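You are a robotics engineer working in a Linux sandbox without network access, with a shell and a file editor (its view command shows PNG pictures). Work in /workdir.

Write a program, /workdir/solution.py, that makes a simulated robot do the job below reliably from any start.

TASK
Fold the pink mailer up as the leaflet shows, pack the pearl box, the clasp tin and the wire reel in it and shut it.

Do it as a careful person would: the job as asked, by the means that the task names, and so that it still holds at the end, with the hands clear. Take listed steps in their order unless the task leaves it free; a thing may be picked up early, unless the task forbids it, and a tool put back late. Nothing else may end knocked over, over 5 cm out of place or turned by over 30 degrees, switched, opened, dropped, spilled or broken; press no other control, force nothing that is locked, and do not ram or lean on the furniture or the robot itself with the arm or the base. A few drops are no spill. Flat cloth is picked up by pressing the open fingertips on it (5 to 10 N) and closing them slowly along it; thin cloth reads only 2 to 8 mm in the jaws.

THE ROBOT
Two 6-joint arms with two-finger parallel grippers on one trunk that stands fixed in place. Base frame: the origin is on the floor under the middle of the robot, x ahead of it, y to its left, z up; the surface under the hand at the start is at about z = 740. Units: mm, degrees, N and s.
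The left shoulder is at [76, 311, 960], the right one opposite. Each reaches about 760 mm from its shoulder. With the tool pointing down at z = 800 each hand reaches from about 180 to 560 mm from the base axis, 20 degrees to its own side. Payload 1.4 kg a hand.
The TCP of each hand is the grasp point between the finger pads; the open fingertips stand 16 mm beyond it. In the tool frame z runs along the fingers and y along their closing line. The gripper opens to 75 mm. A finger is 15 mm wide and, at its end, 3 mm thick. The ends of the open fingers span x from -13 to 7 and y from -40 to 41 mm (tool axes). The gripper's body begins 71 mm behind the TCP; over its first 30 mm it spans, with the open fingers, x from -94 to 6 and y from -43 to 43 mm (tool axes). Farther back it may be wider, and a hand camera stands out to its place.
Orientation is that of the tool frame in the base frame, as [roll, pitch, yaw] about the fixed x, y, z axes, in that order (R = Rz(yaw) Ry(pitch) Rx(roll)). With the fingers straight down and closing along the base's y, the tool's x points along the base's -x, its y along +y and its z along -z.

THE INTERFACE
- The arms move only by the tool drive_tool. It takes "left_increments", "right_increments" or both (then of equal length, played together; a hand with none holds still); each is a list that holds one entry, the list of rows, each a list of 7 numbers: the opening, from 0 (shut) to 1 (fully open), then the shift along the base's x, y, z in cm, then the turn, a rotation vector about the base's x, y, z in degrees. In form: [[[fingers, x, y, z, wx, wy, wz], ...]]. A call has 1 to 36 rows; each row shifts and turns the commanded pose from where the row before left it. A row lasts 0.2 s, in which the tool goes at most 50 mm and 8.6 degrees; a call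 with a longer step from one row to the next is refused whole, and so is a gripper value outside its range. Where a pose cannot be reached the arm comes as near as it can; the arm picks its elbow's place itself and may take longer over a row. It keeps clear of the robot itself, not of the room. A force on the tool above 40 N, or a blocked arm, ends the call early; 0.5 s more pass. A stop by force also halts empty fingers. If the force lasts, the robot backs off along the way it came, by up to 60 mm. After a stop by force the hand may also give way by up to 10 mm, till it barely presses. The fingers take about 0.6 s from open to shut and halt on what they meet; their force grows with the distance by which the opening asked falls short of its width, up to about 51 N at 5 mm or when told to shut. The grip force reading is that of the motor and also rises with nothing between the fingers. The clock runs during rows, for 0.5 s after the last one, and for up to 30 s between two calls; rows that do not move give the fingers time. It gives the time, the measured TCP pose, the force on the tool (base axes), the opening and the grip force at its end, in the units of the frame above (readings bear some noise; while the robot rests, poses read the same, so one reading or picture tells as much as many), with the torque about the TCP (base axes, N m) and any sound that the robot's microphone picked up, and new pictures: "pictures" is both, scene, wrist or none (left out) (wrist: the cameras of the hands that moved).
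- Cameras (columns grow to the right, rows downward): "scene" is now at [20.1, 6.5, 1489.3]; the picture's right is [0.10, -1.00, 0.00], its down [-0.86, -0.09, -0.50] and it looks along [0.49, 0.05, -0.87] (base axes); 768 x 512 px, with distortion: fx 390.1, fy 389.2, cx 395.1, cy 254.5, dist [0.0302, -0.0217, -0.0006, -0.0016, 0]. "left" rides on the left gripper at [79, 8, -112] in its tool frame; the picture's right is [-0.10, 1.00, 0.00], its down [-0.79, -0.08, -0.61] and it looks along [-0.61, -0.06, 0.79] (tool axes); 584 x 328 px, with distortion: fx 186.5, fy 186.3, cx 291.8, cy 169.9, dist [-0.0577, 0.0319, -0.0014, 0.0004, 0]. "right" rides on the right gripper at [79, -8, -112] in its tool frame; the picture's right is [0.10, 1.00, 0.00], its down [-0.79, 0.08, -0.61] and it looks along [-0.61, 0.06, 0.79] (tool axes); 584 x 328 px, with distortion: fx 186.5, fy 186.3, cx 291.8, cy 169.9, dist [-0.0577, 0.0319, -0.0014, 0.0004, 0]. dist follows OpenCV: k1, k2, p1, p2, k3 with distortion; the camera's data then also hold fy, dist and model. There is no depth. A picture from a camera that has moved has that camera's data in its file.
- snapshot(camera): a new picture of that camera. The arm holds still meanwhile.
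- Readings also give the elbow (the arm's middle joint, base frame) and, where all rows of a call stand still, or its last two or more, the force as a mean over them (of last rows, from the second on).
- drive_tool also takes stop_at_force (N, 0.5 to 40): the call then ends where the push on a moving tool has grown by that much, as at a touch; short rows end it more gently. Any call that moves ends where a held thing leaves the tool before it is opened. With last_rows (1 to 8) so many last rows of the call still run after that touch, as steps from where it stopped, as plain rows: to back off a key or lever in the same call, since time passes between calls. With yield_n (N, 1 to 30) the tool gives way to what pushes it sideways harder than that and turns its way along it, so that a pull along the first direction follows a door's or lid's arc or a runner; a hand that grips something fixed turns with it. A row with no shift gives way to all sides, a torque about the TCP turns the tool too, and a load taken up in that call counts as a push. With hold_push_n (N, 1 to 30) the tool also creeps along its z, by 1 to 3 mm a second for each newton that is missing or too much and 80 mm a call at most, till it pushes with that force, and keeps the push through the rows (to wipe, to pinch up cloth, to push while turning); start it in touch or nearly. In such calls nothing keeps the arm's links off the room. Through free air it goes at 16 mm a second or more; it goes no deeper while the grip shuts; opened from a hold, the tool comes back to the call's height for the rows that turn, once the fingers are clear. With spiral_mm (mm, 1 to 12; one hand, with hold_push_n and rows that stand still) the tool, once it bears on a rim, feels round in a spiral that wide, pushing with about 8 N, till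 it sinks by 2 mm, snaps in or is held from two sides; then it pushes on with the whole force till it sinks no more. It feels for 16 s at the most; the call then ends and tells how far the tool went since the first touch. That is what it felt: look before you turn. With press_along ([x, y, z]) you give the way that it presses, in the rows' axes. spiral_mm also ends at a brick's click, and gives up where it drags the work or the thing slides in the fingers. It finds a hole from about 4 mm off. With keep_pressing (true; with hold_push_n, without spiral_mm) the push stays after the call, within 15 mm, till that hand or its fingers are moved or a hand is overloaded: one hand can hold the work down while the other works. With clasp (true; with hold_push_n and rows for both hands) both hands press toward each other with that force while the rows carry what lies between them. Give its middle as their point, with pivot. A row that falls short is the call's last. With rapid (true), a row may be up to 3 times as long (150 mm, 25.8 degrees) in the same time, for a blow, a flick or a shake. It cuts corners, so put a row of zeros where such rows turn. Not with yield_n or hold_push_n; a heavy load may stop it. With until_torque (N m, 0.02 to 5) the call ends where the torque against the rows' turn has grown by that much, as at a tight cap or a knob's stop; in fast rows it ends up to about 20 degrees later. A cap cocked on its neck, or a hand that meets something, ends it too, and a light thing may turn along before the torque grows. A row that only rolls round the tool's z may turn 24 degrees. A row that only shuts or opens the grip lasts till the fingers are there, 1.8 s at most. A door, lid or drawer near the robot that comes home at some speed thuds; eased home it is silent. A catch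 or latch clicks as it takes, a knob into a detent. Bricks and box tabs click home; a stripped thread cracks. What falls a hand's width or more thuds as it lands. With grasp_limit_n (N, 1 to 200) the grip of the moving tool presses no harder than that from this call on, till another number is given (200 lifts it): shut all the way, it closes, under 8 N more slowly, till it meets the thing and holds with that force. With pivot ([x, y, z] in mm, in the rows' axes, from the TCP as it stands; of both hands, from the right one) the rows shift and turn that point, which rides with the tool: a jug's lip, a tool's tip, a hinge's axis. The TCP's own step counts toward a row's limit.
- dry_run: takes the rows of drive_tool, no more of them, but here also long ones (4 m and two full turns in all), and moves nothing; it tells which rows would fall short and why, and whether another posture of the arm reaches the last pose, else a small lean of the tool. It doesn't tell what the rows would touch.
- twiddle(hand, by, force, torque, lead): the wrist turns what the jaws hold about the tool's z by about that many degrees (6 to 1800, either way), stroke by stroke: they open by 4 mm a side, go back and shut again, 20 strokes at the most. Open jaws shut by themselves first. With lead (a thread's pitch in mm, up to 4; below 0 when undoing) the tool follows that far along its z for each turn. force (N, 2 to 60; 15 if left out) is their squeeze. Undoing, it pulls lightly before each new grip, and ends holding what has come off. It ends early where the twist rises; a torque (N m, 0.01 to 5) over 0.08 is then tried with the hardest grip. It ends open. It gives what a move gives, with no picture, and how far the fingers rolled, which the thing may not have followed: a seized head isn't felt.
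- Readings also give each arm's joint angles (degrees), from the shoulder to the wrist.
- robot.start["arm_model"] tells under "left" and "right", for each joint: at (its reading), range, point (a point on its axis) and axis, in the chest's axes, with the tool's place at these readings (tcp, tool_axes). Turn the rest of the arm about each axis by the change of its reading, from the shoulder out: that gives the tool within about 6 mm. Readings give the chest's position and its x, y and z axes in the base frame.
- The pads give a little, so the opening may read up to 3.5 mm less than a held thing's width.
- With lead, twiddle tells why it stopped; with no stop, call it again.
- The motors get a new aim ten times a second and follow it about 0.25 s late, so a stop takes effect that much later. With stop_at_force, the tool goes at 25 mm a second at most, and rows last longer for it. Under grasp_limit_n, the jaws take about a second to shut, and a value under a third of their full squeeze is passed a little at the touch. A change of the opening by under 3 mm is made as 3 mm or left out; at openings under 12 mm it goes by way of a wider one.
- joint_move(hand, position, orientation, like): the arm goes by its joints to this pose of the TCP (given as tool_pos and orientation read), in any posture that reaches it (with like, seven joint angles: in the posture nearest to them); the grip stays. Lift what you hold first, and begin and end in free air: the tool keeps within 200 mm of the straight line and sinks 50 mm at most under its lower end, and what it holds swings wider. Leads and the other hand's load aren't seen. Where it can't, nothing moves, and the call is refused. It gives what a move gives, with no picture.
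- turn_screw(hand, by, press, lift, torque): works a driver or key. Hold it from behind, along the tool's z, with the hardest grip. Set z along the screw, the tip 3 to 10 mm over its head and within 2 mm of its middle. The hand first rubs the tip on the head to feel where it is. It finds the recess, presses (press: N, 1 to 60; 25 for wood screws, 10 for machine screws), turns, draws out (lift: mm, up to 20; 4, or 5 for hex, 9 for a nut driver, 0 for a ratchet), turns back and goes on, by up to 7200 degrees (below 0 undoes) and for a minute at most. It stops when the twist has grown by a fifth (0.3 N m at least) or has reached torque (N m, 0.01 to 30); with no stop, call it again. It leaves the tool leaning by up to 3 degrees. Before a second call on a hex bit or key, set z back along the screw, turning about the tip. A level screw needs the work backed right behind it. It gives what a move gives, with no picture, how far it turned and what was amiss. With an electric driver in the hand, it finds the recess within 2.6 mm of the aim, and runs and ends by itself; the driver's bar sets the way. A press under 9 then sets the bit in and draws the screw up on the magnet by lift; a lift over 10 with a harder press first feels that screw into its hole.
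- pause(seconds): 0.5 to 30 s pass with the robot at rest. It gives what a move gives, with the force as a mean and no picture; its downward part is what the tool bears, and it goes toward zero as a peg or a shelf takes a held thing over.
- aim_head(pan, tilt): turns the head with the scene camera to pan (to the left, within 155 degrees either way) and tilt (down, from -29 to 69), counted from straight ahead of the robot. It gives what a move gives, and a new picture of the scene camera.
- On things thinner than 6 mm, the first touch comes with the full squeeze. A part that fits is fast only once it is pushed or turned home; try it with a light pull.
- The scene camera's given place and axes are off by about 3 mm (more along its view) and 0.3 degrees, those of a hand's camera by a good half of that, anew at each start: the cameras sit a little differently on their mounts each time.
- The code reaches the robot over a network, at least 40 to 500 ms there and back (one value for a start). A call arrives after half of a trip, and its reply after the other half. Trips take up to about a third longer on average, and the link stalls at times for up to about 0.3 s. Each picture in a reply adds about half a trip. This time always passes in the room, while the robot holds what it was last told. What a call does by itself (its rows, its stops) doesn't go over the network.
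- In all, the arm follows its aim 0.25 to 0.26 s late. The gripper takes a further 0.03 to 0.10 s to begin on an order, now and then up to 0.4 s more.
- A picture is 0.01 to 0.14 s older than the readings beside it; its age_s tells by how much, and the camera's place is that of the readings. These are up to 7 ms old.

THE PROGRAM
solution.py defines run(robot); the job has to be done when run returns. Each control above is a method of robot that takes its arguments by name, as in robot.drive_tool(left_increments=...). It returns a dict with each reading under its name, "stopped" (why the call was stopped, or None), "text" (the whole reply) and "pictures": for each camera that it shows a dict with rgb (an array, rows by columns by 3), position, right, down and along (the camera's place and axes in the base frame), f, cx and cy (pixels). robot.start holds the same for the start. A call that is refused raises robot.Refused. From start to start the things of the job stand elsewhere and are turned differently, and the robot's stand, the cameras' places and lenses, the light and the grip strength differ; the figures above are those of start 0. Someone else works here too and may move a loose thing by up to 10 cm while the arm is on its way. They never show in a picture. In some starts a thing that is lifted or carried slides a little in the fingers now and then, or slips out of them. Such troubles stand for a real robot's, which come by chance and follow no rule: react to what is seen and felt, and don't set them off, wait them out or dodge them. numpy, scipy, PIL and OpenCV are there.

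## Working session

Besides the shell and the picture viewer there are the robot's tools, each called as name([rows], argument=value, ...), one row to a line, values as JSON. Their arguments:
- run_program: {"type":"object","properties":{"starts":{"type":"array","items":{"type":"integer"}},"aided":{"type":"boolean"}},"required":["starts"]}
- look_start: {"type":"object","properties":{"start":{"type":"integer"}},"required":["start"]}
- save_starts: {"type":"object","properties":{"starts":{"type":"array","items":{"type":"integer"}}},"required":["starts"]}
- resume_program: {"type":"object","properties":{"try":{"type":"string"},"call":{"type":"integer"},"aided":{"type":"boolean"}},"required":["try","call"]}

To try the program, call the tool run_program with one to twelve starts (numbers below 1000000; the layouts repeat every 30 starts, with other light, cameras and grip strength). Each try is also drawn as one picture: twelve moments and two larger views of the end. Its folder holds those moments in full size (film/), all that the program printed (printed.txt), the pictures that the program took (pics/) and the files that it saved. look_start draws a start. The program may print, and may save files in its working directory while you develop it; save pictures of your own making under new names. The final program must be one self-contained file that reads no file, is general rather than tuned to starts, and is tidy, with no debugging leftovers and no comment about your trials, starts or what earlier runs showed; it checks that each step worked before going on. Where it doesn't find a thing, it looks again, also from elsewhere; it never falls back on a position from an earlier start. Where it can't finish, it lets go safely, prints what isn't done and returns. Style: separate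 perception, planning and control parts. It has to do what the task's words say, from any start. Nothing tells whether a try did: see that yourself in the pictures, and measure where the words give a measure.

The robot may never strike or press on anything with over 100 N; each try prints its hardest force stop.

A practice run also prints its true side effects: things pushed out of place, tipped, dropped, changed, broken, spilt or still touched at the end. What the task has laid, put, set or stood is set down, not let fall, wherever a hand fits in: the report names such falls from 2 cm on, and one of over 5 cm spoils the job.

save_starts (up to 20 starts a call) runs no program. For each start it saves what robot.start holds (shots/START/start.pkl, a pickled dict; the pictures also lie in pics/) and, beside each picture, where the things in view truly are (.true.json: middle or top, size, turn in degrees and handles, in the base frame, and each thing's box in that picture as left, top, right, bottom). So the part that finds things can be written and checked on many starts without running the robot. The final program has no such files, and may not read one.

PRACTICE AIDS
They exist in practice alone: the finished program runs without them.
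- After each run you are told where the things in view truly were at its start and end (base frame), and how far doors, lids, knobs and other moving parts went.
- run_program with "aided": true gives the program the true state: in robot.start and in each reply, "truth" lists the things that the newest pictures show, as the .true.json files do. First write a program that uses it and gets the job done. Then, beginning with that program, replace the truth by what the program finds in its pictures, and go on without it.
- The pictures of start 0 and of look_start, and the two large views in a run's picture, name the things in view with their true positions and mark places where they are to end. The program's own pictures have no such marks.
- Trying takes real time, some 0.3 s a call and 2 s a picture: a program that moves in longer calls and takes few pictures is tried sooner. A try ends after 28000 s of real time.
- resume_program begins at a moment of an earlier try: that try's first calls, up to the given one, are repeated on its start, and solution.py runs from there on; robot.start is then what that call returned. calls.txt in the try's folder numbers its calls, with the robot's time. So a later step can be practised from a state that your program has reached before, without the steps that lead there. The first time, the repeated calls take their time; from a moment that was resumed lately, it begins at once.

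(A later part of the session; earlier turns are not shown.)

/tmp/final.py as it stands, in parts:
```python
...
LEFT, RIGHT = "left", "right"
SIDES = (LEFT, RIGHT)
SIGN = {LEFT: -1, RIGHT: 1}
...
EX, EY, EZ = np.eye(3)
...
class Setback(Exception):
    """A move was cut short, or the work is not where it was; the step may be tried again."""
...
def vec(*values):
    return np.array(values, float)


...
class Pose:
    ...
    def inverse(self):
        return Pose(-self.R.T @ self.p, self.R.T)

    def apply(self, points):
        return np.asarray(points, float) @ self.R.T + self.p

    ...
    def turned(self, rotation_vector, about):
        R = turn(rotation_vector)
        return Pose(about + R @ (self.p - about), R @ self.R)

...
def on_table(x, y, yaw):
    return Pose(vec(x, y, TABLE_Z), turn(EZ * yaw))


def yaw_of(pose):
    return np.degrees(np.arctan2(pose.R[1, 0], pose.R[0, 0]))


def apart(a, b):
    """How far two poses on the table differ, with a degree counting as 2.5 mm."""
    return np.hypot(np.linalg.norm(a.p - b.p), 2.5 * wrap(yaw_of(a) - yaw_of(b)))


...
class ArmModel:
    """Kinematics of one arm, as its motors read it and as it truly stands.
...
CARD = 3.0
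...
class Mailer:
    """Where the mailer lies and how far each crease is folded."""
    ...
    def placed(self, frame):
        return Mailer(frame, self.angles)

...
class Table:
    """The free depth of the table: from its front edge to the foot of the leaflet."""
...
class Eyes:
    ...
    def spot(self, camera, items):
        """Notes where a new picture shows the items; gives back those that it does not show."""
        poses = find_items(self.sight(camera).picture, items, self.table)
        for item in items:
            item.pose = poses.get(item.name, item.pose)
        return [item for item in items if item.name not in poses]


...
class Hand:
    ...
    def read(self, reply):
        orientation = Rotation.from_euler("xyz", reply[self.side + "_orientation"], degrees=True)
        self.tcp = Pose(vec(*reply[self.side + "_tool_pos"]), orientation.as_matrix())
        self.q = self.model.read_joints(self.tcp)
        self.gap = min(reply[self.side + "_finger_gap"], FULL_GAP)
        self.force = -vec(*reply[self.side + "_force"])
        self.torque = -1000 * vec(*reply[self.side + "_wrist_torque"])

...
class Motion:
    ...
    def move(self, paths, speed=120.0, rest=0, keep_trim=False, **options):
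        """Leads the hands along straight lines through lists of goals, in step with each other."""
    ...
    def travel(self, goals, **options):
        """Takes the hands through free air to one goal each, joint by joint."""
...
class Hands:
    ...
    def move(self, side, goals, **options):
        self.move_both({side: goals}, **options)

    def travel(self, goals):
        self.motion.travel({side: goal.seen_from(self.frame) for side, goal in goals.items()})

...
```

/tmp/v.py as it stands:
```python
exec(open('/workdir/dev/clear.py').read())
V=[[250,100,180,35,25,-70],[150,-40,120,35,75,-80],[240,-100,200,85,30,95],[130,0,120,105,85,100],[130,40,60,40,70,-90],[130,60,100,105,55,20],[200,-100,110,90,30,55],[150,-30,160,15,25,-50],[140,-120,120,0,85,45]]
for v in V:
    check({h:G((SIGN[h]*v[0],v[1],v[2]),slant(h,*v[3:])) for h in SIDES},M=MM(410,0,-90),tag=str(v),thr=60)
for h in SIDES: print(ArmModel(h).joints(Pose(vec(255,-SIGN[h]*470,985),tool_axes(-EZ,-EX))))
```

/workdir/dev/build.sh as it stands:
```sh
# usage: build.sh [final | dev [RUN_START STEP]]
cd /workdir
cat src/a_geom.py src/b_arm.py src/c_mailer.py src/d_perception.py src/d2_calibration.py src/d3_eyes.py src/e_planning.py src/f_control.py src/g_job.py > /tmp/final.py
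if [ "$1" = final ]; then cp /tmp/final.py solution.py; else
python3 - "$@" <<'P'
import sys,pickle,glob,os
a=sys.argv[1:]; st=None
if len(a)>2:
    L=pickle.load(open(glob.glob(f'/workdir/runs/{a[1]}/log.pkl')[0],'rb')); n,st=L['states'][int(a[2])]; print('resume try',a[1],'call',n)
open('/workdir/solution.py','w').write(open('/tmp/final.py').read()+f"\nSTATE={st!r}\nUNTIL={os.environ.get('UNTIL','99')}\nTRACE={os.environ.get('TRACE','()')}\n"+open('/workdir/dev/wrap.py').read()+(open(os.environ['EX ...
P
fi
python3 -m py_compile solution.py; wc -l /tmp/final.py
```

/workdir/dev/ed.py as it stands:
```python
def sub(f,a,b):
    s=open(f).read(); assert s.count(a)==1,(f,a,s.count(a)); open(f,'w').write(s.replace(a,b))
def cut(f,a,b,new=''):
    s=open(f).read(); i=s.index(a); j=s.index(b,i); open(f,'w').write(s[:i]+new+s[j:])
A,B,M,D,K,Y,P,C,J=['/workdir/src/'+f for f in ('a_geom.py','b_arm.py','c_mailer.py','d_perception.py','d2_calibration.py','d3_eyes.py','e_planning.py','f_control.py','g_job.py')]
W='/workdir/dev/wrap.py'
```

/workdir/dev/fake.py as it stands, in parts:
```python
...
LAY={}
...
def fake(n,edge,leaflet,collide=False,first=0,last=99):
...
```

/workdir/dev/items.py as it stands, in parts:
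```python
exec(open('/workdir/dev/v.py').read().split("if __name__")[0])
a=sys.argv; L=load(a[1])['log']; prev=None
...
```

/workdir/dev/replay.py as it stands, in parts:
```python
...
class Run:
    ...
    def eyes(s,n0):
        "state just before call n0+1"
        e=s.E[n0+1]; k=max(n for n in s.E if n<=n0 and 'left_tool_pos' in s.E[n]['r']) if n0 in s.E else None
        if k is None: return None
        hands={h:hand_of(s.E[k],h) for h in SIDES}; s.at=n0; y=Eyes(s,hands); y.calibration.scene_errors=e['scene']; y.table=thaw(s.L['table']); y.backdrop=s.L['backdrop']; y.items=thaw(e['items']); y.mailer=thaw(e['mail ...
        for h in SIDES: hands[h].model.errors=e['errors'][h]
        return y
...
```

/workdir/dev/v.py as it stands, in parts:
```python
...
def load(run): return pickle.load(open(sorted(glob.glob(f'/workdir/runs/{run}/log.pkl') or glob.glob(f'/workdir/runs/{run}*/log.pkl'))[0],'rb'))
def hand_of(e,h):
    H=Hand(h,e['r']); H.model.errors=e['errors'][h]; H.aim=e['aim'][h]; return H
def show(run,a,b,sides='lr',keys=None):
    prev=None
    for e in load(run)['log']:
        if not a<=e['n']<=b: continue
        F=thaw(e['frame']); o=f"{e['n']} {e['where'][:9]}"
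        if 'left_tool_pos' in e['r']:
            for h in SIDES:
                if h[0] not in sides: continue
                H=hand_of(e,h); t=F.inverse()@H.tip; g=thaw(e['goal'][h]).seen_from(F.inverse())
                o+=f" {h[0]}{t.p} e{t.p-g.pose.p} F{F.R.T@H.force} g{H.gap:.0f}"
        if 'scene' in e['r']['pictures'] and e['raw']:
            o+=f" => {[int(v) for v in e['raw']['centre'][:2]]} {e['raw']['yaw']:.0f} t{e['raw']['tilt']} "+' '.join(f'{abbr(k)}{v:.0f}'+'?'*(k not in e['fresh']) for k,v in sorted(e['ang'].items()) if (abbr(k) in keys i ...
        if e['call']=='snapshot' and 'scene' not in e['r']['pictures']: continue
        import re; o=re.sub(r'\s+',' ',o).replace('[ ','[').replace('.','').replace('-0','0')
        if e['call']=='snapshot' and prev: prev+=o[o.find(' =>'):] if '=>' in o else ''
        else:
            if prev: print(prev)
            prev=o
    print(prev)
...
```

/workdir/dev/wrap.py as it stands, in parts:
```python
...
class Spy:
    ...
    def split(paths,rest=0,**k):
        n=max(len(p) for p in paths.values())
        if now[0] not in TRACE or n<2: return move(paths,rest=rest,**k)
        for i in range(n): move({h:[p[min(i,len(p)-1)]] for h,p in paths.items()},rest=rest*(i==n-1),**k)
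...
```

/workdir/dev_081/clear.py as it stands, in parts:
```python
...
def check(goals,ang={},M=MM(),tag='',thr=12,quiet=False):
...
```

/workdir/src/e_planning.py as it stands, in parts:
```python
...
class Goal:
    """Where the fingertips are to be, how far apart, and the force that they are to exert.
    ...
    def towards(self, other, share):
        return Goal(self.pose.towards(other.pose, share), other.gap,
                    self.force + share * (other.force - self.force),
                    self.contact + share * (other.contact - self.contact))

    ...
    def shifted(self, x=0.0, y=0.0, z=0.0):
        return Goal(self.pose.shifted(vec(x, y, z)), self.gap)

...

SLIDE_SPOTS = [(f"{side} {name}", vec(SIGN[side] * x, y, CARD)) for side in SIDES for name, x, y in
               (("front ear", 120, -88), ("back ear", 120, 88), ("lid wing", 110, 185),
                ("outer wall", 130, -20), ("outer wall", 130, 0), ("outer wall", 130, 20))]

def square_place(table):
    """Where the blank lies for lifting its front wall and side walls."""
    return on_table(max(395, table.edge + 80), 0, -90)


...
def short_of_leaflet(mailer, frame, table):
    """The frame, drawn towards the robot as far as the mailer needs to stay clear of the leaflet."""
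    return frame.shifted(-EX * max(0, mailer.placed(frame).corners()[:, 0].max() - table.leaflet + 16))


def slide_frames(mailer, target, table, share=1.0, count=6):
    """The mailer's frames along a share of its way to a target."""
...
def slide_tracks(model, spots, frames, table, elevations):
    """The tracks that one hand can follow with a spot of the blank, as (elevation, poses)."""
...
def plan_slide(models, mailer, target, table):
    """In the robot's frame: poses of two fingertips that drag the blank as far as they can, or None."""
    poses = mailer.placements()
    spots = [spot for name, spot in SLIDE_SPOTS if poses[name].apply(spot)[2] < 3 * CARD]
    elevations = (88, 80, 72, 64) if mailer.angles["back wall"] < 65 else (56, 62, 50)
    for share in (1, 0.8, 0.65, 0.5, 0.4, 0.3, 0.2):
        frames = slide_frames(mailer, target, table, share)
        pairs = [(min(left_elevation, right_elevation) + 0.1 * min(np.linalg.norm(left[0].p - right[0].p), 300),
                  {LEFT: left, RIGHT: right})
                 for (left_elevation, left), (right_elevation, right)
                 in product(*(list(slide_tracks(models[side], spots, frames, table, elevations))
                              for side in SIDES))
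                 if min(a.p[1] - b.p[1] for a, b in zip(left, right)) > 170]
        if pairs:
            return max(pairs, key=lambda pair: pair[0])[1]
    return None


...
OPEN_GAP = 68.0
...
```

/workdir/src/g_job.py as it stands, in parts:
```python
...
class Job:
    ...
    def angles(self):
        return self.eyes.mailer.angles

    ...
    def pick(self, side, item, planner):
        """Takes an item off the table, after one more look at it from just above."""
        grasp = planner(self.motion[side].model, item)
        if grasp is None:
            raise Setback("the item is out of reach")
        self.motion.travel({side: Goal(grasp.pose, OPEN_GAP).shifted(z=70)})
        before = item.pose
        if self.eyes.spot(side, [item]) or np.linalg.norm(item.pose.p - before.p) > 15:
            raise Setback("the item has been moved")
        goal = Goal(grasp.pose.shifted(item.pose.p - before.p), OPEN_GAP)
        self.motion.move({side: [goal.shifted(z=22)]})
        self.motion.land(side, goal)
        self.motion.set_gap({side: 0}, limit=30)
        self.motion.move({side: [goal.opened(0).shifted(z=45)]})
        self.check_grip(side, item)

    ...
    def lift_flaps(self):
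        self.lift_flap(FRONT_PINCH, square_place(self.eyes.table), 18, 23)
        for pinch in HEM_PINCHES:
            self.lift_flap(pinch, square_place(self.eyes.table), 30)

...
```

```bash
cd /workdir; python3 dev/v.py 117_start25 20 41 lr BW 2>&1 | cut -c1-200 | tail -12; cat > /tmp/t2.py <<'E'
exec(open('/workdir/dev/fake.py').read().split("if __name__")[0])
T=json.load(open('/workdir/dev/tables.json'))
for s in range(30):
    m=LAY[s]['pink mailer']; print(s,T[str(s)] if isinstance(T,dict) else T[s],[int(v) for v in m['centre'][:2]],round(m['yaw']),end=' | ')
print()
models={h:ArmModel(h) for h in SIDES}; table=Table(292,772); mailer=Mailer(on_table(464,111,-8)); target=short_of_leaflet(mailer,square_place(table),table)
for share in (1,0.5,0.2):
    frames=slide_frames(mailer,target,table,share)
    print(share,frames[-1].p,yaw_of(frames[-1]))
    for h in SIDES:
        print(' ',h,[(e,p[0].p[:2],p[-1].p[:2]) for e,p in slide_tracks(models[h],[s for _,s in SLIDE_SPOTS],frames,table,(88,80,72,64))])
E
python3 /tmp/t2.py | sed 's/array//g; s/\. */ /g'
```

```text
28 drag l[110 184 9] e[0 -1 0] F[-1 0 -1] g0 r[-119 -88 11] e[1 0 2] F[5 1 -1] g0
29 drag l[121 30 2] e[0 -9 -1] F[4 -6 -6] g0 r[-214 -38 10] e[13 2 7] F[-4 2 -6] g0
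30 drag l[121 30 69] e[0 0 -3] F[4 -2 2] g0 r[-212 -41 79] e[2 -2 -1] F[-3 -1 3] g0
31 slide l[-59 373 245] e[1 -1 0] F[-1 0 0] g0 r[-575 -412 247] e[1 0 2] F[-1 0 -1] g0 => [479, 128] 2 t0 BW0
33 drag l[-110 184 72] e[0 -1 -1] F[1 0 -1] g0 r[-128 -18 74] e[2 2 1] F[-5 -6 -1] g0 => [479, 128] 2 t0 BW0
35 drag l[-111 184 8] e[-1 -1 -1] F[-1 -1 -1] g0 r[-127 -18 11] e[3 2 2] F[-1 -1 -2] g0
36 drag l[-111 184 8] e[-1 -1 -1] F[-1 1 0] g0 r[-127 -18 11] e[3 2 2] F[1 1 -2] g0
37 drag l[-111 184 8] e[-1 -1 -1] F[0 0 0] g0 r[-128 -18 12] e[2 2 3] F[-1 -2 -3] g0
38 drag l[-111 184 8] e[-1 -1 -1] F[0 0 0] g0 r[-128 -18 11] e[2 2 2] F[2 2 -2] g0
39 drag l[-58 176 1] e[11 -2 -2] F[5 0 -4] g0 r[-147 -7 13] e[6 3 10] F[-4 1 -6] g0
40 drag l[-57 176 71] e[2 0 -1] F[0 0 0] g0 r[-147 -6 84] e[1 2 1] F[-3 -6 0] g0
41 slide l[-208 352 245] e[1 1 0] F[2 2 1] g0 r[-244 -586 247] e[3 3 2] F[-1 1 0] g0
0 [290, 762] [439, -56] -143 | 1 [190, 662] [311, -32] -104 | 2 [240, 712] [440, -151] 79 | 3 [190, 662] [360, 81] -101 | 4 [290, 762] [412, 240] -83 | 5 [290, 762] [428, 72] -102 | 6 [340, 812] [442, 131] -94 | 7 [290, 762] [490, 75] -165 | 8 [240, 712] [394, -21] -88 | 9 [240, 712] [456, -15] 61 | 10 [240, 712] [480, -68] 39 | 11 [190, 662] [335, -54] -119 | 12 [290, 762] [453, 6] -57 | 13 [240, 712] [415, 95] -101 | 14 [340, 812] [481, 78] -67 | 15 [340, 812] [456, -76] -89 | 16 [240, 712] [535, 64] 75 | 17 [240, 712] [317, 115] -115 | 18 [340, 812] [462, 139] -73 | 19 [240, 712] [495, 124] -179 | 20 [290, 762] [439, -25] -62 | 21 [240, 712] [466, 149] 164 | 22 [240, 712] [427, 71] -114 | 23 [290, 762] [462, 33] -136 | 24 [240, 712] [461, -42] -125 | 25 [290, 762] [511, 191] 33 | 26 [240, 712] [384, 91] -101 | 27 [290, 762] [449, -20] -85 | 28 [190, 662] [327, 26] -67 | 29 [290, 762] [473, 31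] -65 | 
1 [395 0 740 ] -90 00000000000001
  left [(88, ([357 , 215 ]), ([483 , 120 ])), (64, ([381 , 310 ]), ([580 , 110 ])), (88, ([335 , 129 ]), ([395 , 130 ])), (88, ([338 , 149 ]), ([415 , 130 ])), (64, ([593 ,  93 ]), ([ 395 , -130 ])), (64, ([596 , 113 ]), ([ 415 , -130 ]))]
  right [(64, ([335 , 129 ]), ([395 , 130 ])), (64, ([338 , 149 ]), ([415 , 130 ]))]
0 5 [420 47 740 ] -49 000000000000014
  left [(88, ([357 , 215 ]), ([408 , 196 ])), (88, ([381 , 310 ]), ([488 , 252 ])), (88, ([335 , 129 ]), ([335 , 146 ])), (88, ([338 , 149 ]), ([350 , 159 ])), (64, ([593 ,  93 ]), ([506 , -51 ])), (64, ([596 , 113 ]), ([521 , -38 ]))]
  right [(72, ([335 , 129 ]), ([335 , 146 ])), (64, ([338 , 149 ]), ([350 , 159 ]))]
0 2 [445 83 740 ] -24 4
  left [(88, ([357 , 215 ]), ([372 , 213 ])), (88, ([381 , 310 ]), ([421 , 297 ])), (88, ([335 , 129 ]), ([327 , 137 ])), (88, ([338 , 149 ]), ([335 , 155 ])), (64, ([595 , 181 ]), ([591 , 113 ])), (64, ([599 , 279 ]), ([622 , 206 ])), (64, ([593 ,  93 ]), ([564 ,  29 ])), (64, ([596 , 113 ]), ([572 ,  47 ]))]
  right [(72, ([335 , 129 ]), ([327 , 137 ])), (72, ([338 , 149 ]), ([335 , 155 ]))]
```

```bash
cd /workdir; cat > dev/j.py <<'E'
import sys
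exec(open('/workdir/dev/v.py').read().split("if __name__")[0])
run,a,b,h=sys.argv[1],int(sys.argv[2]),int(sys.argv[3]),{'l':LEFT,'r':RIGHT}[sys.argv[4]]
import re
for e in load(run)['log']:
    if a<=e['n']<=b and 'left_tool_pos' in e['r']:
        H=hand_of(e,h); t=H.tip
        notes=[l for l in e['r']['text'].split('\n') if not re.match(r'(left|right)_|time_s|chest|head',l)]
        print(re.sub(r'\s+',' ',f"{e['n']} {e['where'][:8]} tip{t.p} z{100*t.R[:,2]} q{H.q} aim-q{H.aim-H.q} F{H.force} g{H.gap:.0f}").replace('.','').replace('[ ','['),' '.join(notes)[:230])
E
python3 dev/j.py 117_start25 26 40 r; echo; python3 dev/j.py 117_start2 303 309 r;  python3 dev/j.py 117_start2 307 307 l; python3 dev/j.py 117_start14 263 269 r; python3 dev/j.py 117_start14 96 103 r
```

```text
26 drag tip[458 52 815] z[22 22 -95] q[43 62 46 56 92 -9] aim-q[-0 1 -0 -0 -0 1] F[6 5 -0] g0 left joints allow a turn about the tool's z of: [110.0, -130.0] right joints allow a turn about the tool's z of: [130.0, -110.0]
28 drag tip[459 52 751] z[22 21 -95] q[42 66 52 46 92 -9] aim-q[-0 0 1 -1 -0 0] F[3 4 -1] g0 left joints allow a turn about the tool's z of: [110.0, -130.0] right joints allow a turn about the tool's z of: [130.0, -110.0]
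29 drag tip[352 41 750] z[25 24 -94] q[51 45 94 23 94 -1] aim-q[1 2 2 5 -4 1] F[-5 -1 -6] g0 left joints allow a turn about the tool's z of: [130.0, -110.0] right joints allow a turn about the tool's z of: [120.0, -120.0]
30 drag tip[355 41 819] z[22 21 -95] q[50 40 84 40 95 -1] aim-q[0 -1 0 0 -1 1] F[-2 -3 3] g0 left joints allow a turn about the tool's z of: [130.0, -110.0] right joints allow a turn about the tool's z of: [120.0, -120.0]
31 slide tip[256 -469 987] z[1 -1 -100] q[-33 6 94 82 92 -39] aim-q[-0 0 0 0 -0 0] F[-1 -0 -1] g0 left joints allow a turn about the tool's z of: [80.0, -160.0] right joints allow a turn about the tool's z of: [170.0, -80.0]
33 drag tip[351 105 814] z[11 14 -98] q[56 63 44 65 93 -7] aim-q[-0 0 1 -0 -1 1] F[-5 -6 -1] g0 left joints allow a turn about the tool's z of: [120.0, -120.0] right joints allow a turn about the tool's z of: [130.0, -110.0]
35 drag tip[352 105 751] z[11 14 -98] q[55 66 52 54 93 -7] aim-q[-0 0 1 -1 -1 0] F[-1 -2 -2] g0 left joints allow a turn about the tool's z of: [120.0, -120.0] right joints allow a turn about the tool's z of: [130.0, -110.0]
36 drag tip[352 105 751] z[11 15 -98] q[55 66 52 54 93 -7] aim-q[-0 0 2 -1 -1 1] F[1 1 -2] g0 right joints allow a turn about the tool's z of: [130.0, -110.0]
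37 drag tip[351 105 752] z[11 15 -98] q[55 66 53 53 92 -7] aim-q[-0 0 2 -0 -1 1] F[-1 -2 -3] g0 right joints allow a turn about the tool's z of: [120.0, -110.0]
38 drag tip[350 105 751] z[11 15 -98] q[55 66 53 53 92 -6] aim-q[-0 1 1 0 -1 1] F[2 2 -2] g0 right joints allow a turn about the tool's z of: [120.0, -110.0]
39 drag tip[331 115 753] z[11 17 -98] q[58 64 57 50 92 -4] aim-q[1 3 2 -0 -5 2] F[-4 1 -6] g0 left joints allow a turn about the tool's z of: [120.0, -50.0] right joints allow a turn about the tool's z of: [120.0, -120.0]
40 drag tip[332 116 824] z[10 14 -98] q[58 63 42 68 93 -4] aim-q[-0 -1 1 -1 -0 0] F[-3 -6 -0] g0 left joints allow a turn about the tool's z of: [80.0, -120.0] right joints allow a turn about the tool's z of: [120.0, -110.0]

303 drag tip[440 -136 751] z[51 22 -83] q[23 31 125 -8 90 4] aim-q[0 0 1 -1 0 1] F[-1 0 -1] g0 left joints allow a turn about the tool's z of: [120.0, -120.0] right joints allow a turn about the tool's z of: [120.0, -120.0]
304 drag tip[439 -136 748] z[51 23 -83] q[23 31 125 -9 89 4] aim-q[0 -0 1 -1 1 1] F[0 1 -2] g0 left joints allow a turn about the tool's z of: [120.0, -120.0] right joints allow a turn about the tool's z of: [110.0, -120.0]
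305 drag tip[439 -135 748] z[51 23 -83] q[23 31 125 -9 89 4] aim-q[0 0 1 -1 1 1] F[-0 0 -0] g0 left joints allow a turn about the tool's z of: [120.0, -120.0]
306 drag tip[439 -135 748] z[51 23 -83] q[23 31 125 -9 89 4] aim-q[0 0 1 -1 1 1] F[-0 -0 -0] g0 left joints allow a turn about the tool's z of: [120.0, -120.0]
307 drag tip[449 -132 748] z[55 23 -80] q[23 32 125 -13 90 5] aim-q[-0 4 -5 3 0 -0] F[-0 1 -0] g10 left joints allow a turn about the tool's z of: [120.0, -120.0] right joints allow a turn about the tool's z of: [110.0, -120.0] stops so far: 1, the hardest at 40 N stopped in row 6 (right hand): the force on the tool passed its 
308 slide tip[450 -132 747] z[55 23 -80] q[23 32 125 -13 90 5] aim-q[0 -0 -0 0 0 0] F[-0 -0 0] g0 left joints allow a turn about the tool's z of: [120.0, -120.0] stops so far: 1, the hardest at 40 N
309 slide tip[450 -132 747] z[55 23 -80] q[23 32 125 -13 90 5] aim-q[0 -0 -0 0 0 0] F[-0 1 -0] g0 left joints allow a turn about the tool's z of: [120.0, -120.0] stops so far: 1, the hardest at 40 N
307 drag tip[437 123 751] z[53 -25 -81] q[24 31 126 -10 89 -1] aim-q[0 2 4 7 -1 0] F[-0 1 1] g0 left joints allow a turn about the tool's z of: [120.0, -120.0] right joints allow a turn about the tool's z of: [110.0, -120.0] stops so far: 1, the hardest at 40 N stopped in row 6 (right hand): the force on the tool passed its 
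263 drag tip[404 -159 752] z[51 22 -83] q[22 25 135 -14 90 2] aim-q[0 1 0 -1 0 0] F[0 -0 -2] g0 left joints allow a turn about the tool's z of: [120.0, -110.0] right joints allow a turn about the tool's z of: [120.0, -120.0] stops so far: 1, the hardest at 40 N
264 drag tip[404 -157 749] z[51 22 -83] q[22 25 136 -15 90 2] aim-q[0 1 0 -1 0 0] F[0 0 -0] g0 right joints allow a turn about the tool's z of: [120.0, -120.0] stops so far: 1, the hardest at 40 N
265 drag tip[404 -157 749] z[51 22 -83] q[22 25 136 -15 90 2] aim-q[0 1 0 -1 0 0] F[-0 0 -0] g0 left joints allow a turn about the tool's z of: [120.0, -110.0] stops so far: 1, the hardest at 40 N
266 drag tip[404 -157 749] z[51 22 -83] q[22 25 136 -15 90 2] aim-q[0 1 0 -1 0 0] F[-1 0 0] g0 left joints allow a turn about the tool's z of: [120.0, -110.0] stops so far: 1, the hardest at 40 N
267 drag tip[415 -155 747] z[55 22 -81] q[22 27 134 -18 90 2] aim-q[1 9 -15 6 0 1] F[0 -0 -0] g0 left joints allow a turn about the tool's z of: [120.0, -110.0] right joints allow a turn about the tool's z of: [120.0, -120.0] stops so far: 2, the hardest at 40 N stopped in row 6 (right hand): the force on the tool passed its 
268 slide tip[418 -153 746] z[54 22 -81] q[22 27 134 -18 90 2] aim-q[-0 -0 -0 0 -0 -0] F[-0 0 -1] g0 left joints allow a turn about the tool's z of: [120.0, -110.0] stops so far: 2, the hardest at 40 N
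269 slide tip[418 -153 746] z[54 22 -81] q[22 27 134 -18 90 2] aim-q[-0 -0 -0 0 -0 -0] F[-1 -0 1] g0 left joints allow a turn about the tool's z of: [120.0, -120.0] stops so far: 2, the hardest at 40 N
96 pinch_up tip[334 -43 799] z[6 42 -91] q[41 21 119 20 74 -45] aim-q[0 -1 1 -1 0 0] F[-0 -0 -1] g75 right joints allow a turn about the tool's z of: [170.0, -70.0]
98 seat_pin tip[336 -43 749] z[6 42 -91] q[41 29 122 9 74 -45] aim-q[-0 0 0 -0 -0 0] F[1 -0 -1] g75 right joints allow a turn about the tool's z of: [170.0, -70.0]
99 seat_pin tip[334 -44 742] z[6 42 -91] q[41 31 122 7 74 -45] aim-q[-0 1 1 -1 -0 -0] F[1 1 -4] g75 right joints allow a turn about the tool's z of: [170.0, -70.0]
100 seat_pin tip[335 -43 742] z[6 42 -91] q[41 31 122 8 73 -45] aim-q[0 5 3 1 -0 1] F[4 2 -22] g75 right joints allow a turn about the tool's z of: [170.0, -70.0]
101 seat_pin tip[344 -40 746] z[8 43 -90] q[41 31 122 7 74 -45] aim-q[-1 5 2 1 0 -0] F[0 0 -0] g62 right joints allow a turn about the tool's z of: [170.0, -70.0] stops so far: 1, the hardest at 40 N stopped in row 2 (right hand): the force on the tool passed its limit at 40 N (the readings are from after the stop); the command
102 attempt tip[342 -42 743] z[8 42 -90] q[41 31 121 7 74 -45] aim-q[0 -0 0 -0 0 0] F[1 0 0] g62 left joints allow a turn about the tool's z of: [50.0, -190.0] stops so far: 1, the hardest at 40 N
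103 attempt tip[340 -44 742] z[7 42 -91] q[40 31 122 7 74 -45] aim-q[0 0 -0 -0 -0 0] F[-0 1 -0] g75 right joints allow a turn about the tool's z of: [170.0, -70.0] stops so far: 1, the hardest at 40 N
```

```bash
cd /workdir; cat > /tmp/e.py <<'E'
exec(open('/workdir/dev/ed.py').read())
cut(P,'SLIDE_SPOTS = ','def square_place','''OUTER_SPOTS = [(f"{side} {name}", vec(SIGN[side] * x, y, CARD)) for side in SIDES for name, x, y in
               (("front ear", 120, -88), ("back ear", 120, 88), ("lid wing", 110, 185),
                ("outer wall", 130, -20), ("outer wall", 130, 0), ("outer wall", 130, 20))]
OTHER_SPOTS = [(name, vec(sign * x, y, CARD)) for sign in (-1, 1) for name, x, y in
               (("front wall", 40, -88), ("base", 40, 0), ("back wall", 40, 88), ("lid", 35, 175), ("tuck", 45, 255))
               ] + [(side + " inner wall", vec(SIGN[side] * 198, 0, CARD)) for side in SIDES]


''')
sub(P,'''    spots = [spot for name, spot in SLIDE_SPOTS if poses[name].apply(spot)[2] < 3 * CARD]
''','''    spots = [spot for name, spot in OUTER_SPOTS + OTHER_SPOTS * int(mailer.angles["back wall"] < 10)
             if poses[name].apply(spot)[2] < 2 * CARD]
''')
sub(J,'''        self.motion.travel({side: Goal(grasp.pose, OPEN_GAP).shifted(z=70)})
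        before = item.pose
        if self.eyes.spot(side, [item]) or np.linalg.norm(item.pose.p - before.p) > 15:
            raise Setback("the item has been moved")
        goal = Goal(grasp.pose.shifted(item.pose.p - before.p), OPEN_GAP)
        self.motion.move({side: [goal.shifted(z=22)]})
''','''        goal = Goal(grasp.pose, OPEN_GAP)
        self.motion.travel({side: goal.shifted(z=70)})
        for _ in range(3):
            before = item.pose.p
            if self.eyes.spot(side, [item]) or np.linalg.norm(item.pose.p - before) > 30:
                raise Setback("the item has been moved")
            goal = goal.shifted(*item.pose.p - before)
            if np.linalg.norm(item.pose.p - before) < 10:
                break
            self.motion.move({side: [goal.shifted(z=70)]})
        self.motion.move({side: [goal.shifted(z=22)]})
''')
E
python3 /tmp/e.py; sh dev/build.sh final; cat > /tmp/t2.py <<'E'
exec(open('/workdir/dev/fake.py').read().split("if __name__")[0])
import time
T=json.load(open('/workdir/dev/tables.json'))
models={h:ArmModel(h) for h in SIDES}; rng=np.random.default_rng(int(sys.argv[1]))
ang=lambda p: np.degrees(np.arctan2(*(p[1]-p[0])[1::-1]))
for s in range(int(sys.argv[1]),30,2):
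  o=[]
  for rep in range(2):
    t0=time.time(); m=LAY[s]['pink mailer']; table=Table(*T[str(s)]); mailer=Mailer(on_table(*(m['centre'][:2]+rep*rng.normal(0,25,2)),m['yaw'])); n=0; worst=(99,)
    while n<12:
        target=short_of_leaflet(mailer,square_place(table),table)
        if apart(mailer.frame,target)<12: break
        tr=plan_slide(models,mailer,target,table)
        if tr is None: n=-n-100; break
        for k in (0,3,5):
            for d,nm in check({h:Goal(mailer.frame.inverse()@tr[h][k]) for h in SIDES},{},mailer.frame,quiet=True):
                if 'joint' not in nm and 'finger' not in nm: worst=min(worst,(round(d),nm)); break
        a,b=[np.array([tr[h][k].p for h in SIDES]) for k in (0,-1)]; f=rng.uniform(0.8,1) if apart(mailer.frame,target)>40 else 1
        mailer=mailer.placed(mailer.frame.towards(mailer.frame.turned(EZ*(ang(b)-ang(a)),a[0]).shifted(b[0]-a[0]),f)); n+=1
    o.append((n,worst,round(time.time()-t0)))
  print(s,o)
E
python3 /tmp/t2.py 0 > /tmp/o0 & python3 /tmp/t2.py 1 > /tmp/o1; wait; sort -n /tmp/o0 /tmp/o1 | paste - - 
```

```text
2269 /tmp/final.py
0 [(2, (53, 'l.camx'), 1), (1, (48, 'l.camx'), 0)]	1 [(1, (57, 'l.camx'), 0), (1, (41, 'l.camx'), 0)]
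2 [(3, (36, 'r.camx'), 2), (4, (31, 'l.camx'), 2)]	3 [(1, (40, 'r.camx'), 0), (1, (44, 'r.camx'), 0)]
4 [(2, (65, 'r.camx'), 1), (2, (65, 'r.camx'), 1)]	5 [(1, (65, 'l.camx'), 0), (1, (65, 'l.camx'), 0)]
6 [(2, (76, 'l.camx'), 1), (1, (77, 'l.camx'), 0)]	7 [(2, (45, 'l.camx'), 1), (2, (40, 'l.camx'), 1)]
8 [(1, (34, 'l.camx'), 0), (1, (32, 'l.camx'), 0)]	9 [(3, (32, 'j5-j5'), 2), (3, (32, 'l.camx'), 1)]
10 [(3, (31, 'r.camx'), 1), (3, (31, 'r.camx'), 1)]	11 [(1, (55, 'r.camx'), 0), (1, (34, 'r.camx'), 0)]
12 [(2, (50, 'l.camx'), 1), (2, (53, 'l.camx'), 0)]	13 [(2, (32, 'l.camx'), 1), (1, (32, 'l.camx'), 0)]
14 [(1, (72, 'r.camx'), 0), (1, (72, 'r.camx'), 0)]	15 [(1, (80, 'l.camx'), 0), (2, (79, 'l.camx'), 1)]
16 [(3, (33, 'r.camx'), 2), (4, (32, 'l.camx'), 2)]	17 [(2, (33, 'l.camx'), 0), (1, (41, 'r.camx'), 0)]
18 [(1, (74, 'r.camx'), 0), (2, (68, 'r.camx'), 1)]	19 [(2, (32, 'l.camx'), 1), (2, (34, 'l.camx'), 1)]
20 [(1, (51, 'l.camx'), 0), (1, (63, 'l.camx'), 0)]	21 [(2, (28, 'r.camx'), 1), (2, (26, 'r.camx'), 1)]
22 [(1, (32, 'l.camx'), 0), (1, (31, 'l.camx'), 0)]	23 [(1, (39, 'r.camx'), 0), (1, (52, 'l.camx'), 0)]
24 [(1, (34, 'l.camx'), 0), (1, (35, 'l.camx'), 0)]	25 [(3, (39, 'r.camx'), 2), (3, (36, 'r.camx'), 2)]
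26 [(1, (33, 'l.camx'), 0), (2, (29, 'l.camx'), 0)]	27 [(1, (67, 'l.camx'), 0), (1, (67, 'l.camx'), 0)]
28 [(1, (57, 'r.camx'), 0), (1, (58, 'r.camx'), 0)]	29 [(2, (59, 'r.camx'), 0), (1, (53, 'l.camx'), 0)]
```

```bash
cd /workdir; sed -i 's/if poses\[name\].apply(spot)\[2\] < 2 \* CARD\]/if poses[name].apply(spot)[2] < 3 * CARD]/' src/e_planning.py; cat dev/pinches.py | head -30; python3 dev/v.py 117_start2 108 160 r FW 2>&1 | cut -c1-160
```

```text
import sys; sys.path.insert(0,'/workdir/dev')
from v import *
rows=[]
for pat in sys.argv[1:]:
  for d in sorted(glob.glob(f'/workdir/runs/{pat}*')):
    try: L=pickle.load(open(d+'/log.pkl','rb')); log=L['log']; L['looks']
    except Exception: continue
    for lk in L['looks']:
        if lk['where']!='lift_flap': continue
        name=list(lk['expected'])[0]; es=[e for e in log if e['n']<=lk['n0'] and e['where'] in('pinch_up','seat_pinch') and 'left_tool_pos' in e['r']]
        es=[e for e in es if all(x['where']!='lift_flap' for x in log if e['n']<x['n']<=lk['n0'])]
        if len(es)<4 or es[-1]['where']!='pinch_up': continue
        h=lk['cameras'][0]; P=PANELS[name]; o=f"{abbr(name)} {d[-11:].strip('/')} {es[-3]['n']} n{len(es)}"
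        F=thaw(es[-3]['frame'])
        for e in es[-3:-1]:
            H=hand_of(e,h); t=F.inverse()@H.tip; y=t.R[:,1]*np.sign(t.R[:,1]@P.outward); f=F.R.T@H.force
            i,u=t.p-y*H.gap/2,t.p+y*H.gap/2
            o+=f" | b{H.gap+1.5-P.length:.1f} z{i[2]:.1f},{u[2]:.1f} F{f@P.outward:.0f},{f[2]:.0f} m{e['r'][h+'_gripper_force']:.0f}"
        a=thaw(lk['after']); b=thaw(lk['before']); rows.append(o+f" => {a.angles[name]:.0f} mv{(b.frame.R.T@(a.frame.p-b.frame.p))@P.outward:.0f}")
print('\n'.join(sorted(rows)))
109 pinch_up r[42 -84 59] e[2 3 -1] F[-1 1 -1] g75 => [391, -1] -89 t0 FW0
111 seat_pinc r[40 -84 7] e[0 3 -3] F[1 0 -1] g75
112 seat_pinc r[41 -90 5] e[1 -3 -5] F[0 -1 0] g75
113 seat_pinc r[41 -89 9] e[1 -2 -1] F[0 -1 1] g75
114 seat_pinc r[40 -86 11] e[0 1 1] F[0 1 0] g75
115 seat_pinc r[40 -86 4] e[0 1 4] F[-2 0 -5] g75
116 seat_pinc r[40 -85 4] e[0 2 4] F[-4 -2 -21] g74
117 seat_pinc r[41 -87 3] e[1 -4 -1] F[-2 3 -17] g63
118 seat_pinc r[41 -87 6] e[1 -2 2] F[-1 -1 0] g75
119 seat_pinc r[39 -82 9] e[-1 1 -1] F[0 1 1] g75
120 seat_pinc r[39 -81 11] e[-1 2 1] F[0 -1 1] g75
121 seat_pinc r[39 -84 10] e[-1 -1 0] F[0 0 -1] g75
122 seat_pinc r[42 -85 4] e[2 -2 4] F[-1 0 -9] g75
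123 seat_pinc r[42 -85 4] e[2 -2 4] F[-5 -1 -20] g75
124 seat_pinc r[43 -83 3] e[1 0 -1] F[-3 3 -18] g66
125 pinch_up r[40 -70 22] e[-2 3 -6] F[-2 5 -14] g49
126 pinch_up r[41 -88 75] e[1 -1 0] F[1 -1 1] g61 => [396, 0] -88 t0 FW8
129 pinch_up r[39 -87 58] e[-1 0 -2] F[0 -1 0] g75 => [396, 0] -88 t0 FW8
131 seat_pinc r[41 -86 9] e[1 1 -1] F[0 0 0] g75
132 seat_pinc r[41 -87 8] e[1 -1 -2] F[-2 2 0] g75
133 seat_pinc r[38 -88 9] e[-2 -1 -1] F[-1 2 0] g75
134 seat_pinc r[40 -87 9] e[0 0 -1] F[0 0 0] g75
135 seat_pinc r[42 -88 4] e[2 -2 4] F[-1 1 -6] g75
136 seat_pinc r[41 -88 4] e[1 -1 4] F[-4 -1 -23] g74
137 seat_pinc r[42 -86 3] e[1 -1 -1] F[-3 4 -19] g66
138 pinch_up r[39 -72 26] e[-2 4 -2] F[-2 7 -17] g58
139 pinch_up r[41 -88 74] e[1 -1 -1] F[3 -2 0] g70 => [403, 4] -88 t0 FW24
142 pinch_up r[467 -168 243] e[0 2 -2] F[-1 -1 0] g70
143 pinch_up r[467 -168 243] e[-1 2 -2] F[0 -1 0] g70 => [403, 4] -88 t0 FW24
145 seat_pinc r[467 -168 243] e[-1 2 -2] F[0 0 0] g70
146 seat_pinc r[467 -168 243] e[-1 2 -2] F[1 0 0] g70
147 seat_pinc r[467 -168 243] e[-1 2 -2] F[0 1 1] g70
148 seat_pinc r[467 -168 243] e[-1 2 -2] F[0 0 1] g70
149 seat_pinc r[467 -168 243] e[-1 2 -2] F[0 -1 1] g70
150 seat_pinc r[467 -168 243] e[-1 2 -2] F[-1 0 0] g70
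151 seat_pinc r[467 -168 244] e[-1 2 -1] F[0 -1 0] g70
152 pinch_up r[467 -168 244] e[-1 2 -1] F[0 0 0] g70
153 pinch_up r[467 -168 244] e[-1 2 -1] F[-1 0 0] g70 => [404, 4] -89 t0 FW24
156 pinch_up r[468 -165 244] e[-1 2 -1] F[0 0 0] g70
157 pinch_up r[197 1 58] e[-1 1 -2] F[1 -3 0] g75 => [404, 4] -89 t0 FW24
159 seat_pinc r[197 2 7] e[-2 2 -3] F[0 0 -1] g75
160 seat_pinc r[198 -2 6] e[0 -2 -4] F[1 -1 0] g75
```

```bash
cd /workdir; sed -i 's/self.lift_flap(FRONT_PINCH, square_place(self.eyes.table), 18, 23)/self.lift_flap(FRONT_PINCH, square_place(self.eyes.table), 18, 21)/' src/g_job.py; sh dev/build.sh dev; cat dev/wrap.py | sed -n '1,200p' | grep -v "^$" | tail -60
```

```text
2269 /tmp/final.py
            s.log.append(dict(n=s.n,where=s.where(),call=k,r=q,ang=dict(s.ang),fresh=set(s.fresh),raw=s.raw,frame=freeze(j.hands.frame),mailer=freeze(j.eyes.mailer),items=freeze(j.eyes.items),
                goal={h:freeze(j.motion[h].goal) for h in SIDES},aim={h:j.motion[h].aim for h in SIDES},errors={h:j.motion[h].model.errors for h in SIDES},scene=j.eyes.calibration.scene_errors))
            odd=[x for x in r['text'].split('\n') if not x.startswith(('left_','right_','chest','head','time_s','left joints','right joints','stops so far'))]
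            if odd and k not in('snapshot','aim_head'): print(' !',s.n,s.where(),' | '.join(odd)[:110])
            return r
        return f
def state_of(job,spy,step):
    e=job.eyes; d=dict(step=step,n=spy.n,ang=spy.ang,table=e.table,mailer=e.mailer,items=e.items,backdrop=e.backdrop,scene=e.calibration.scene_errors,packers=job.packers)
    for h in SIDES: a=job.motion[h]; d[h]=[a.model.errors,a.aim,a.trim,a.goal]
    return base64.b64encode(zlib.compress(pickle.dumps(freeze(d)))).decode()
def restore(job,spy,state):
    d=thaw(pickle.loads(zlib.decompress(base64.b64decode(state)))); e=job.eyes; spy.n=d['n']; spy.ang={**d['ang'],**spy.ang}
    e.table,e.mailer,e.items,e.backdrop,e.calibration.scene_errors,job.packers=[d[k] for k in('table','mailer','items','backdrop','scene','packers')]; job.hands.frame=e.mailer.frame
    for h in SIDES: a=job.motion[h]; a.model.errors,a.aim,a.trim,a.goal=d[h]
    return d['step']
def run(robot):
    spy=Spy(robot); job=Job(spy); spy.job=job; first=restore(job,spy,STATE) if STATE else 0; states={}; V=open('verbose.txt','w'); looks=[]
    look=job.eyes.look; t0=time.process_time(); now=[first]
    def loud(expected=None,cameras=()):
        n0=spy.n; before=freeze(job.mailer); look(expected,cameras); m=job.mailer; f=m.frame
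        looks.append(dict(n0=n0,n=spy.n,expected=expected,cameras=cameras,before=before,after=freeze(m),where=spy.where()))
        o=f'{spy.n} {spy.where()} {f.p[:2]} {yaw_of(f):.0f}'
        if spy.M: o+=f' d{f.p[:2]-spy.M.p[:2]} {wrap(yaw_of(f)-yaw_of(spy.M)):.0f} t{spy.raw["tilt"]}'
        print(o,*[f'{abbr(k)} {m.angles[k]:.0f}/{spy.ang.get(k,0):.0f}'+'?'*(k not in spy.fresh) for k in expected or ()],file=V)
    job.eyes.look=loud
    init=Setback.__init__
    def noisy(self,*a): init(self,*a); print(' setback',spy.n,spy.where(),str(a[0])[:60]); print(' setback',spy.n,spy.where(),a,file=V)
    Setback.__init__=noisy
    play=job.motion._play
    def traced(*a,**k):
        play(*a,**k)
        if now[0] in TRACE: r=job.motion.reply; [spy.snapshot(camera=c) for c in ['scene']+[c for c in SIDES if c in TRACE]]; job.motion.reply=r
    job.motion._play=traced
    move=job.motion.move
    def split(paths,rest=0,**k):
        n=max(len(p) for p in paths.values())
        if now[0] not in TRACE or n<2: return move(paths,rest=rest,**k)
        for i in range(n): move({h:[p[min(i,len(p)-1)]] for h,p in paths.items()},rest=rest*(i==n-1),**k)
    job.motion.move=split
    work=job.work
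    def counted(action,expected,done,trouble,*a,**k):
        def d():
            ok=done()
            if not ok or a and not a[0](): print(' redo',spy.n,trouble[4:],*[f'{abbr(k)} {job.angles[k]:.0f}/{spy.ang.get(k,0):.0f}' for k in expected])
            return ok
        if TRACE: k['tries']=1
        work(action,expected,d,trouble,*a,**k)
    job.work=counted
    try:
        for i,(name,step) in enumerate(job.steps()):
            if i<first: continue
            now[0]=i; states[i]=(spy.n,state_of(job,spy,i)); print('--',i,name,spy.n,spy.t,file=V)
            if i>UNTIL: break
            step()
        print('DONE',end=' ')
    except (Failure,Setback,robot.Refused) as e: print('FAILED step',now[0],spy.n,repr(e)[:150])
    except Exception: print(traceback.format_exc()[-900:])
    finally:
        pickle.dump(dict(log=spy.log,states=states,looks=looks,table=freeze(job.eyes.table),backdrop=job.eyes.backdrop),open('log.pkl','wb')); V.close()
        print(f'calls {spy.n} t {spy.t:.0f} cpu {time.process_time()-t0:.0f}')
```

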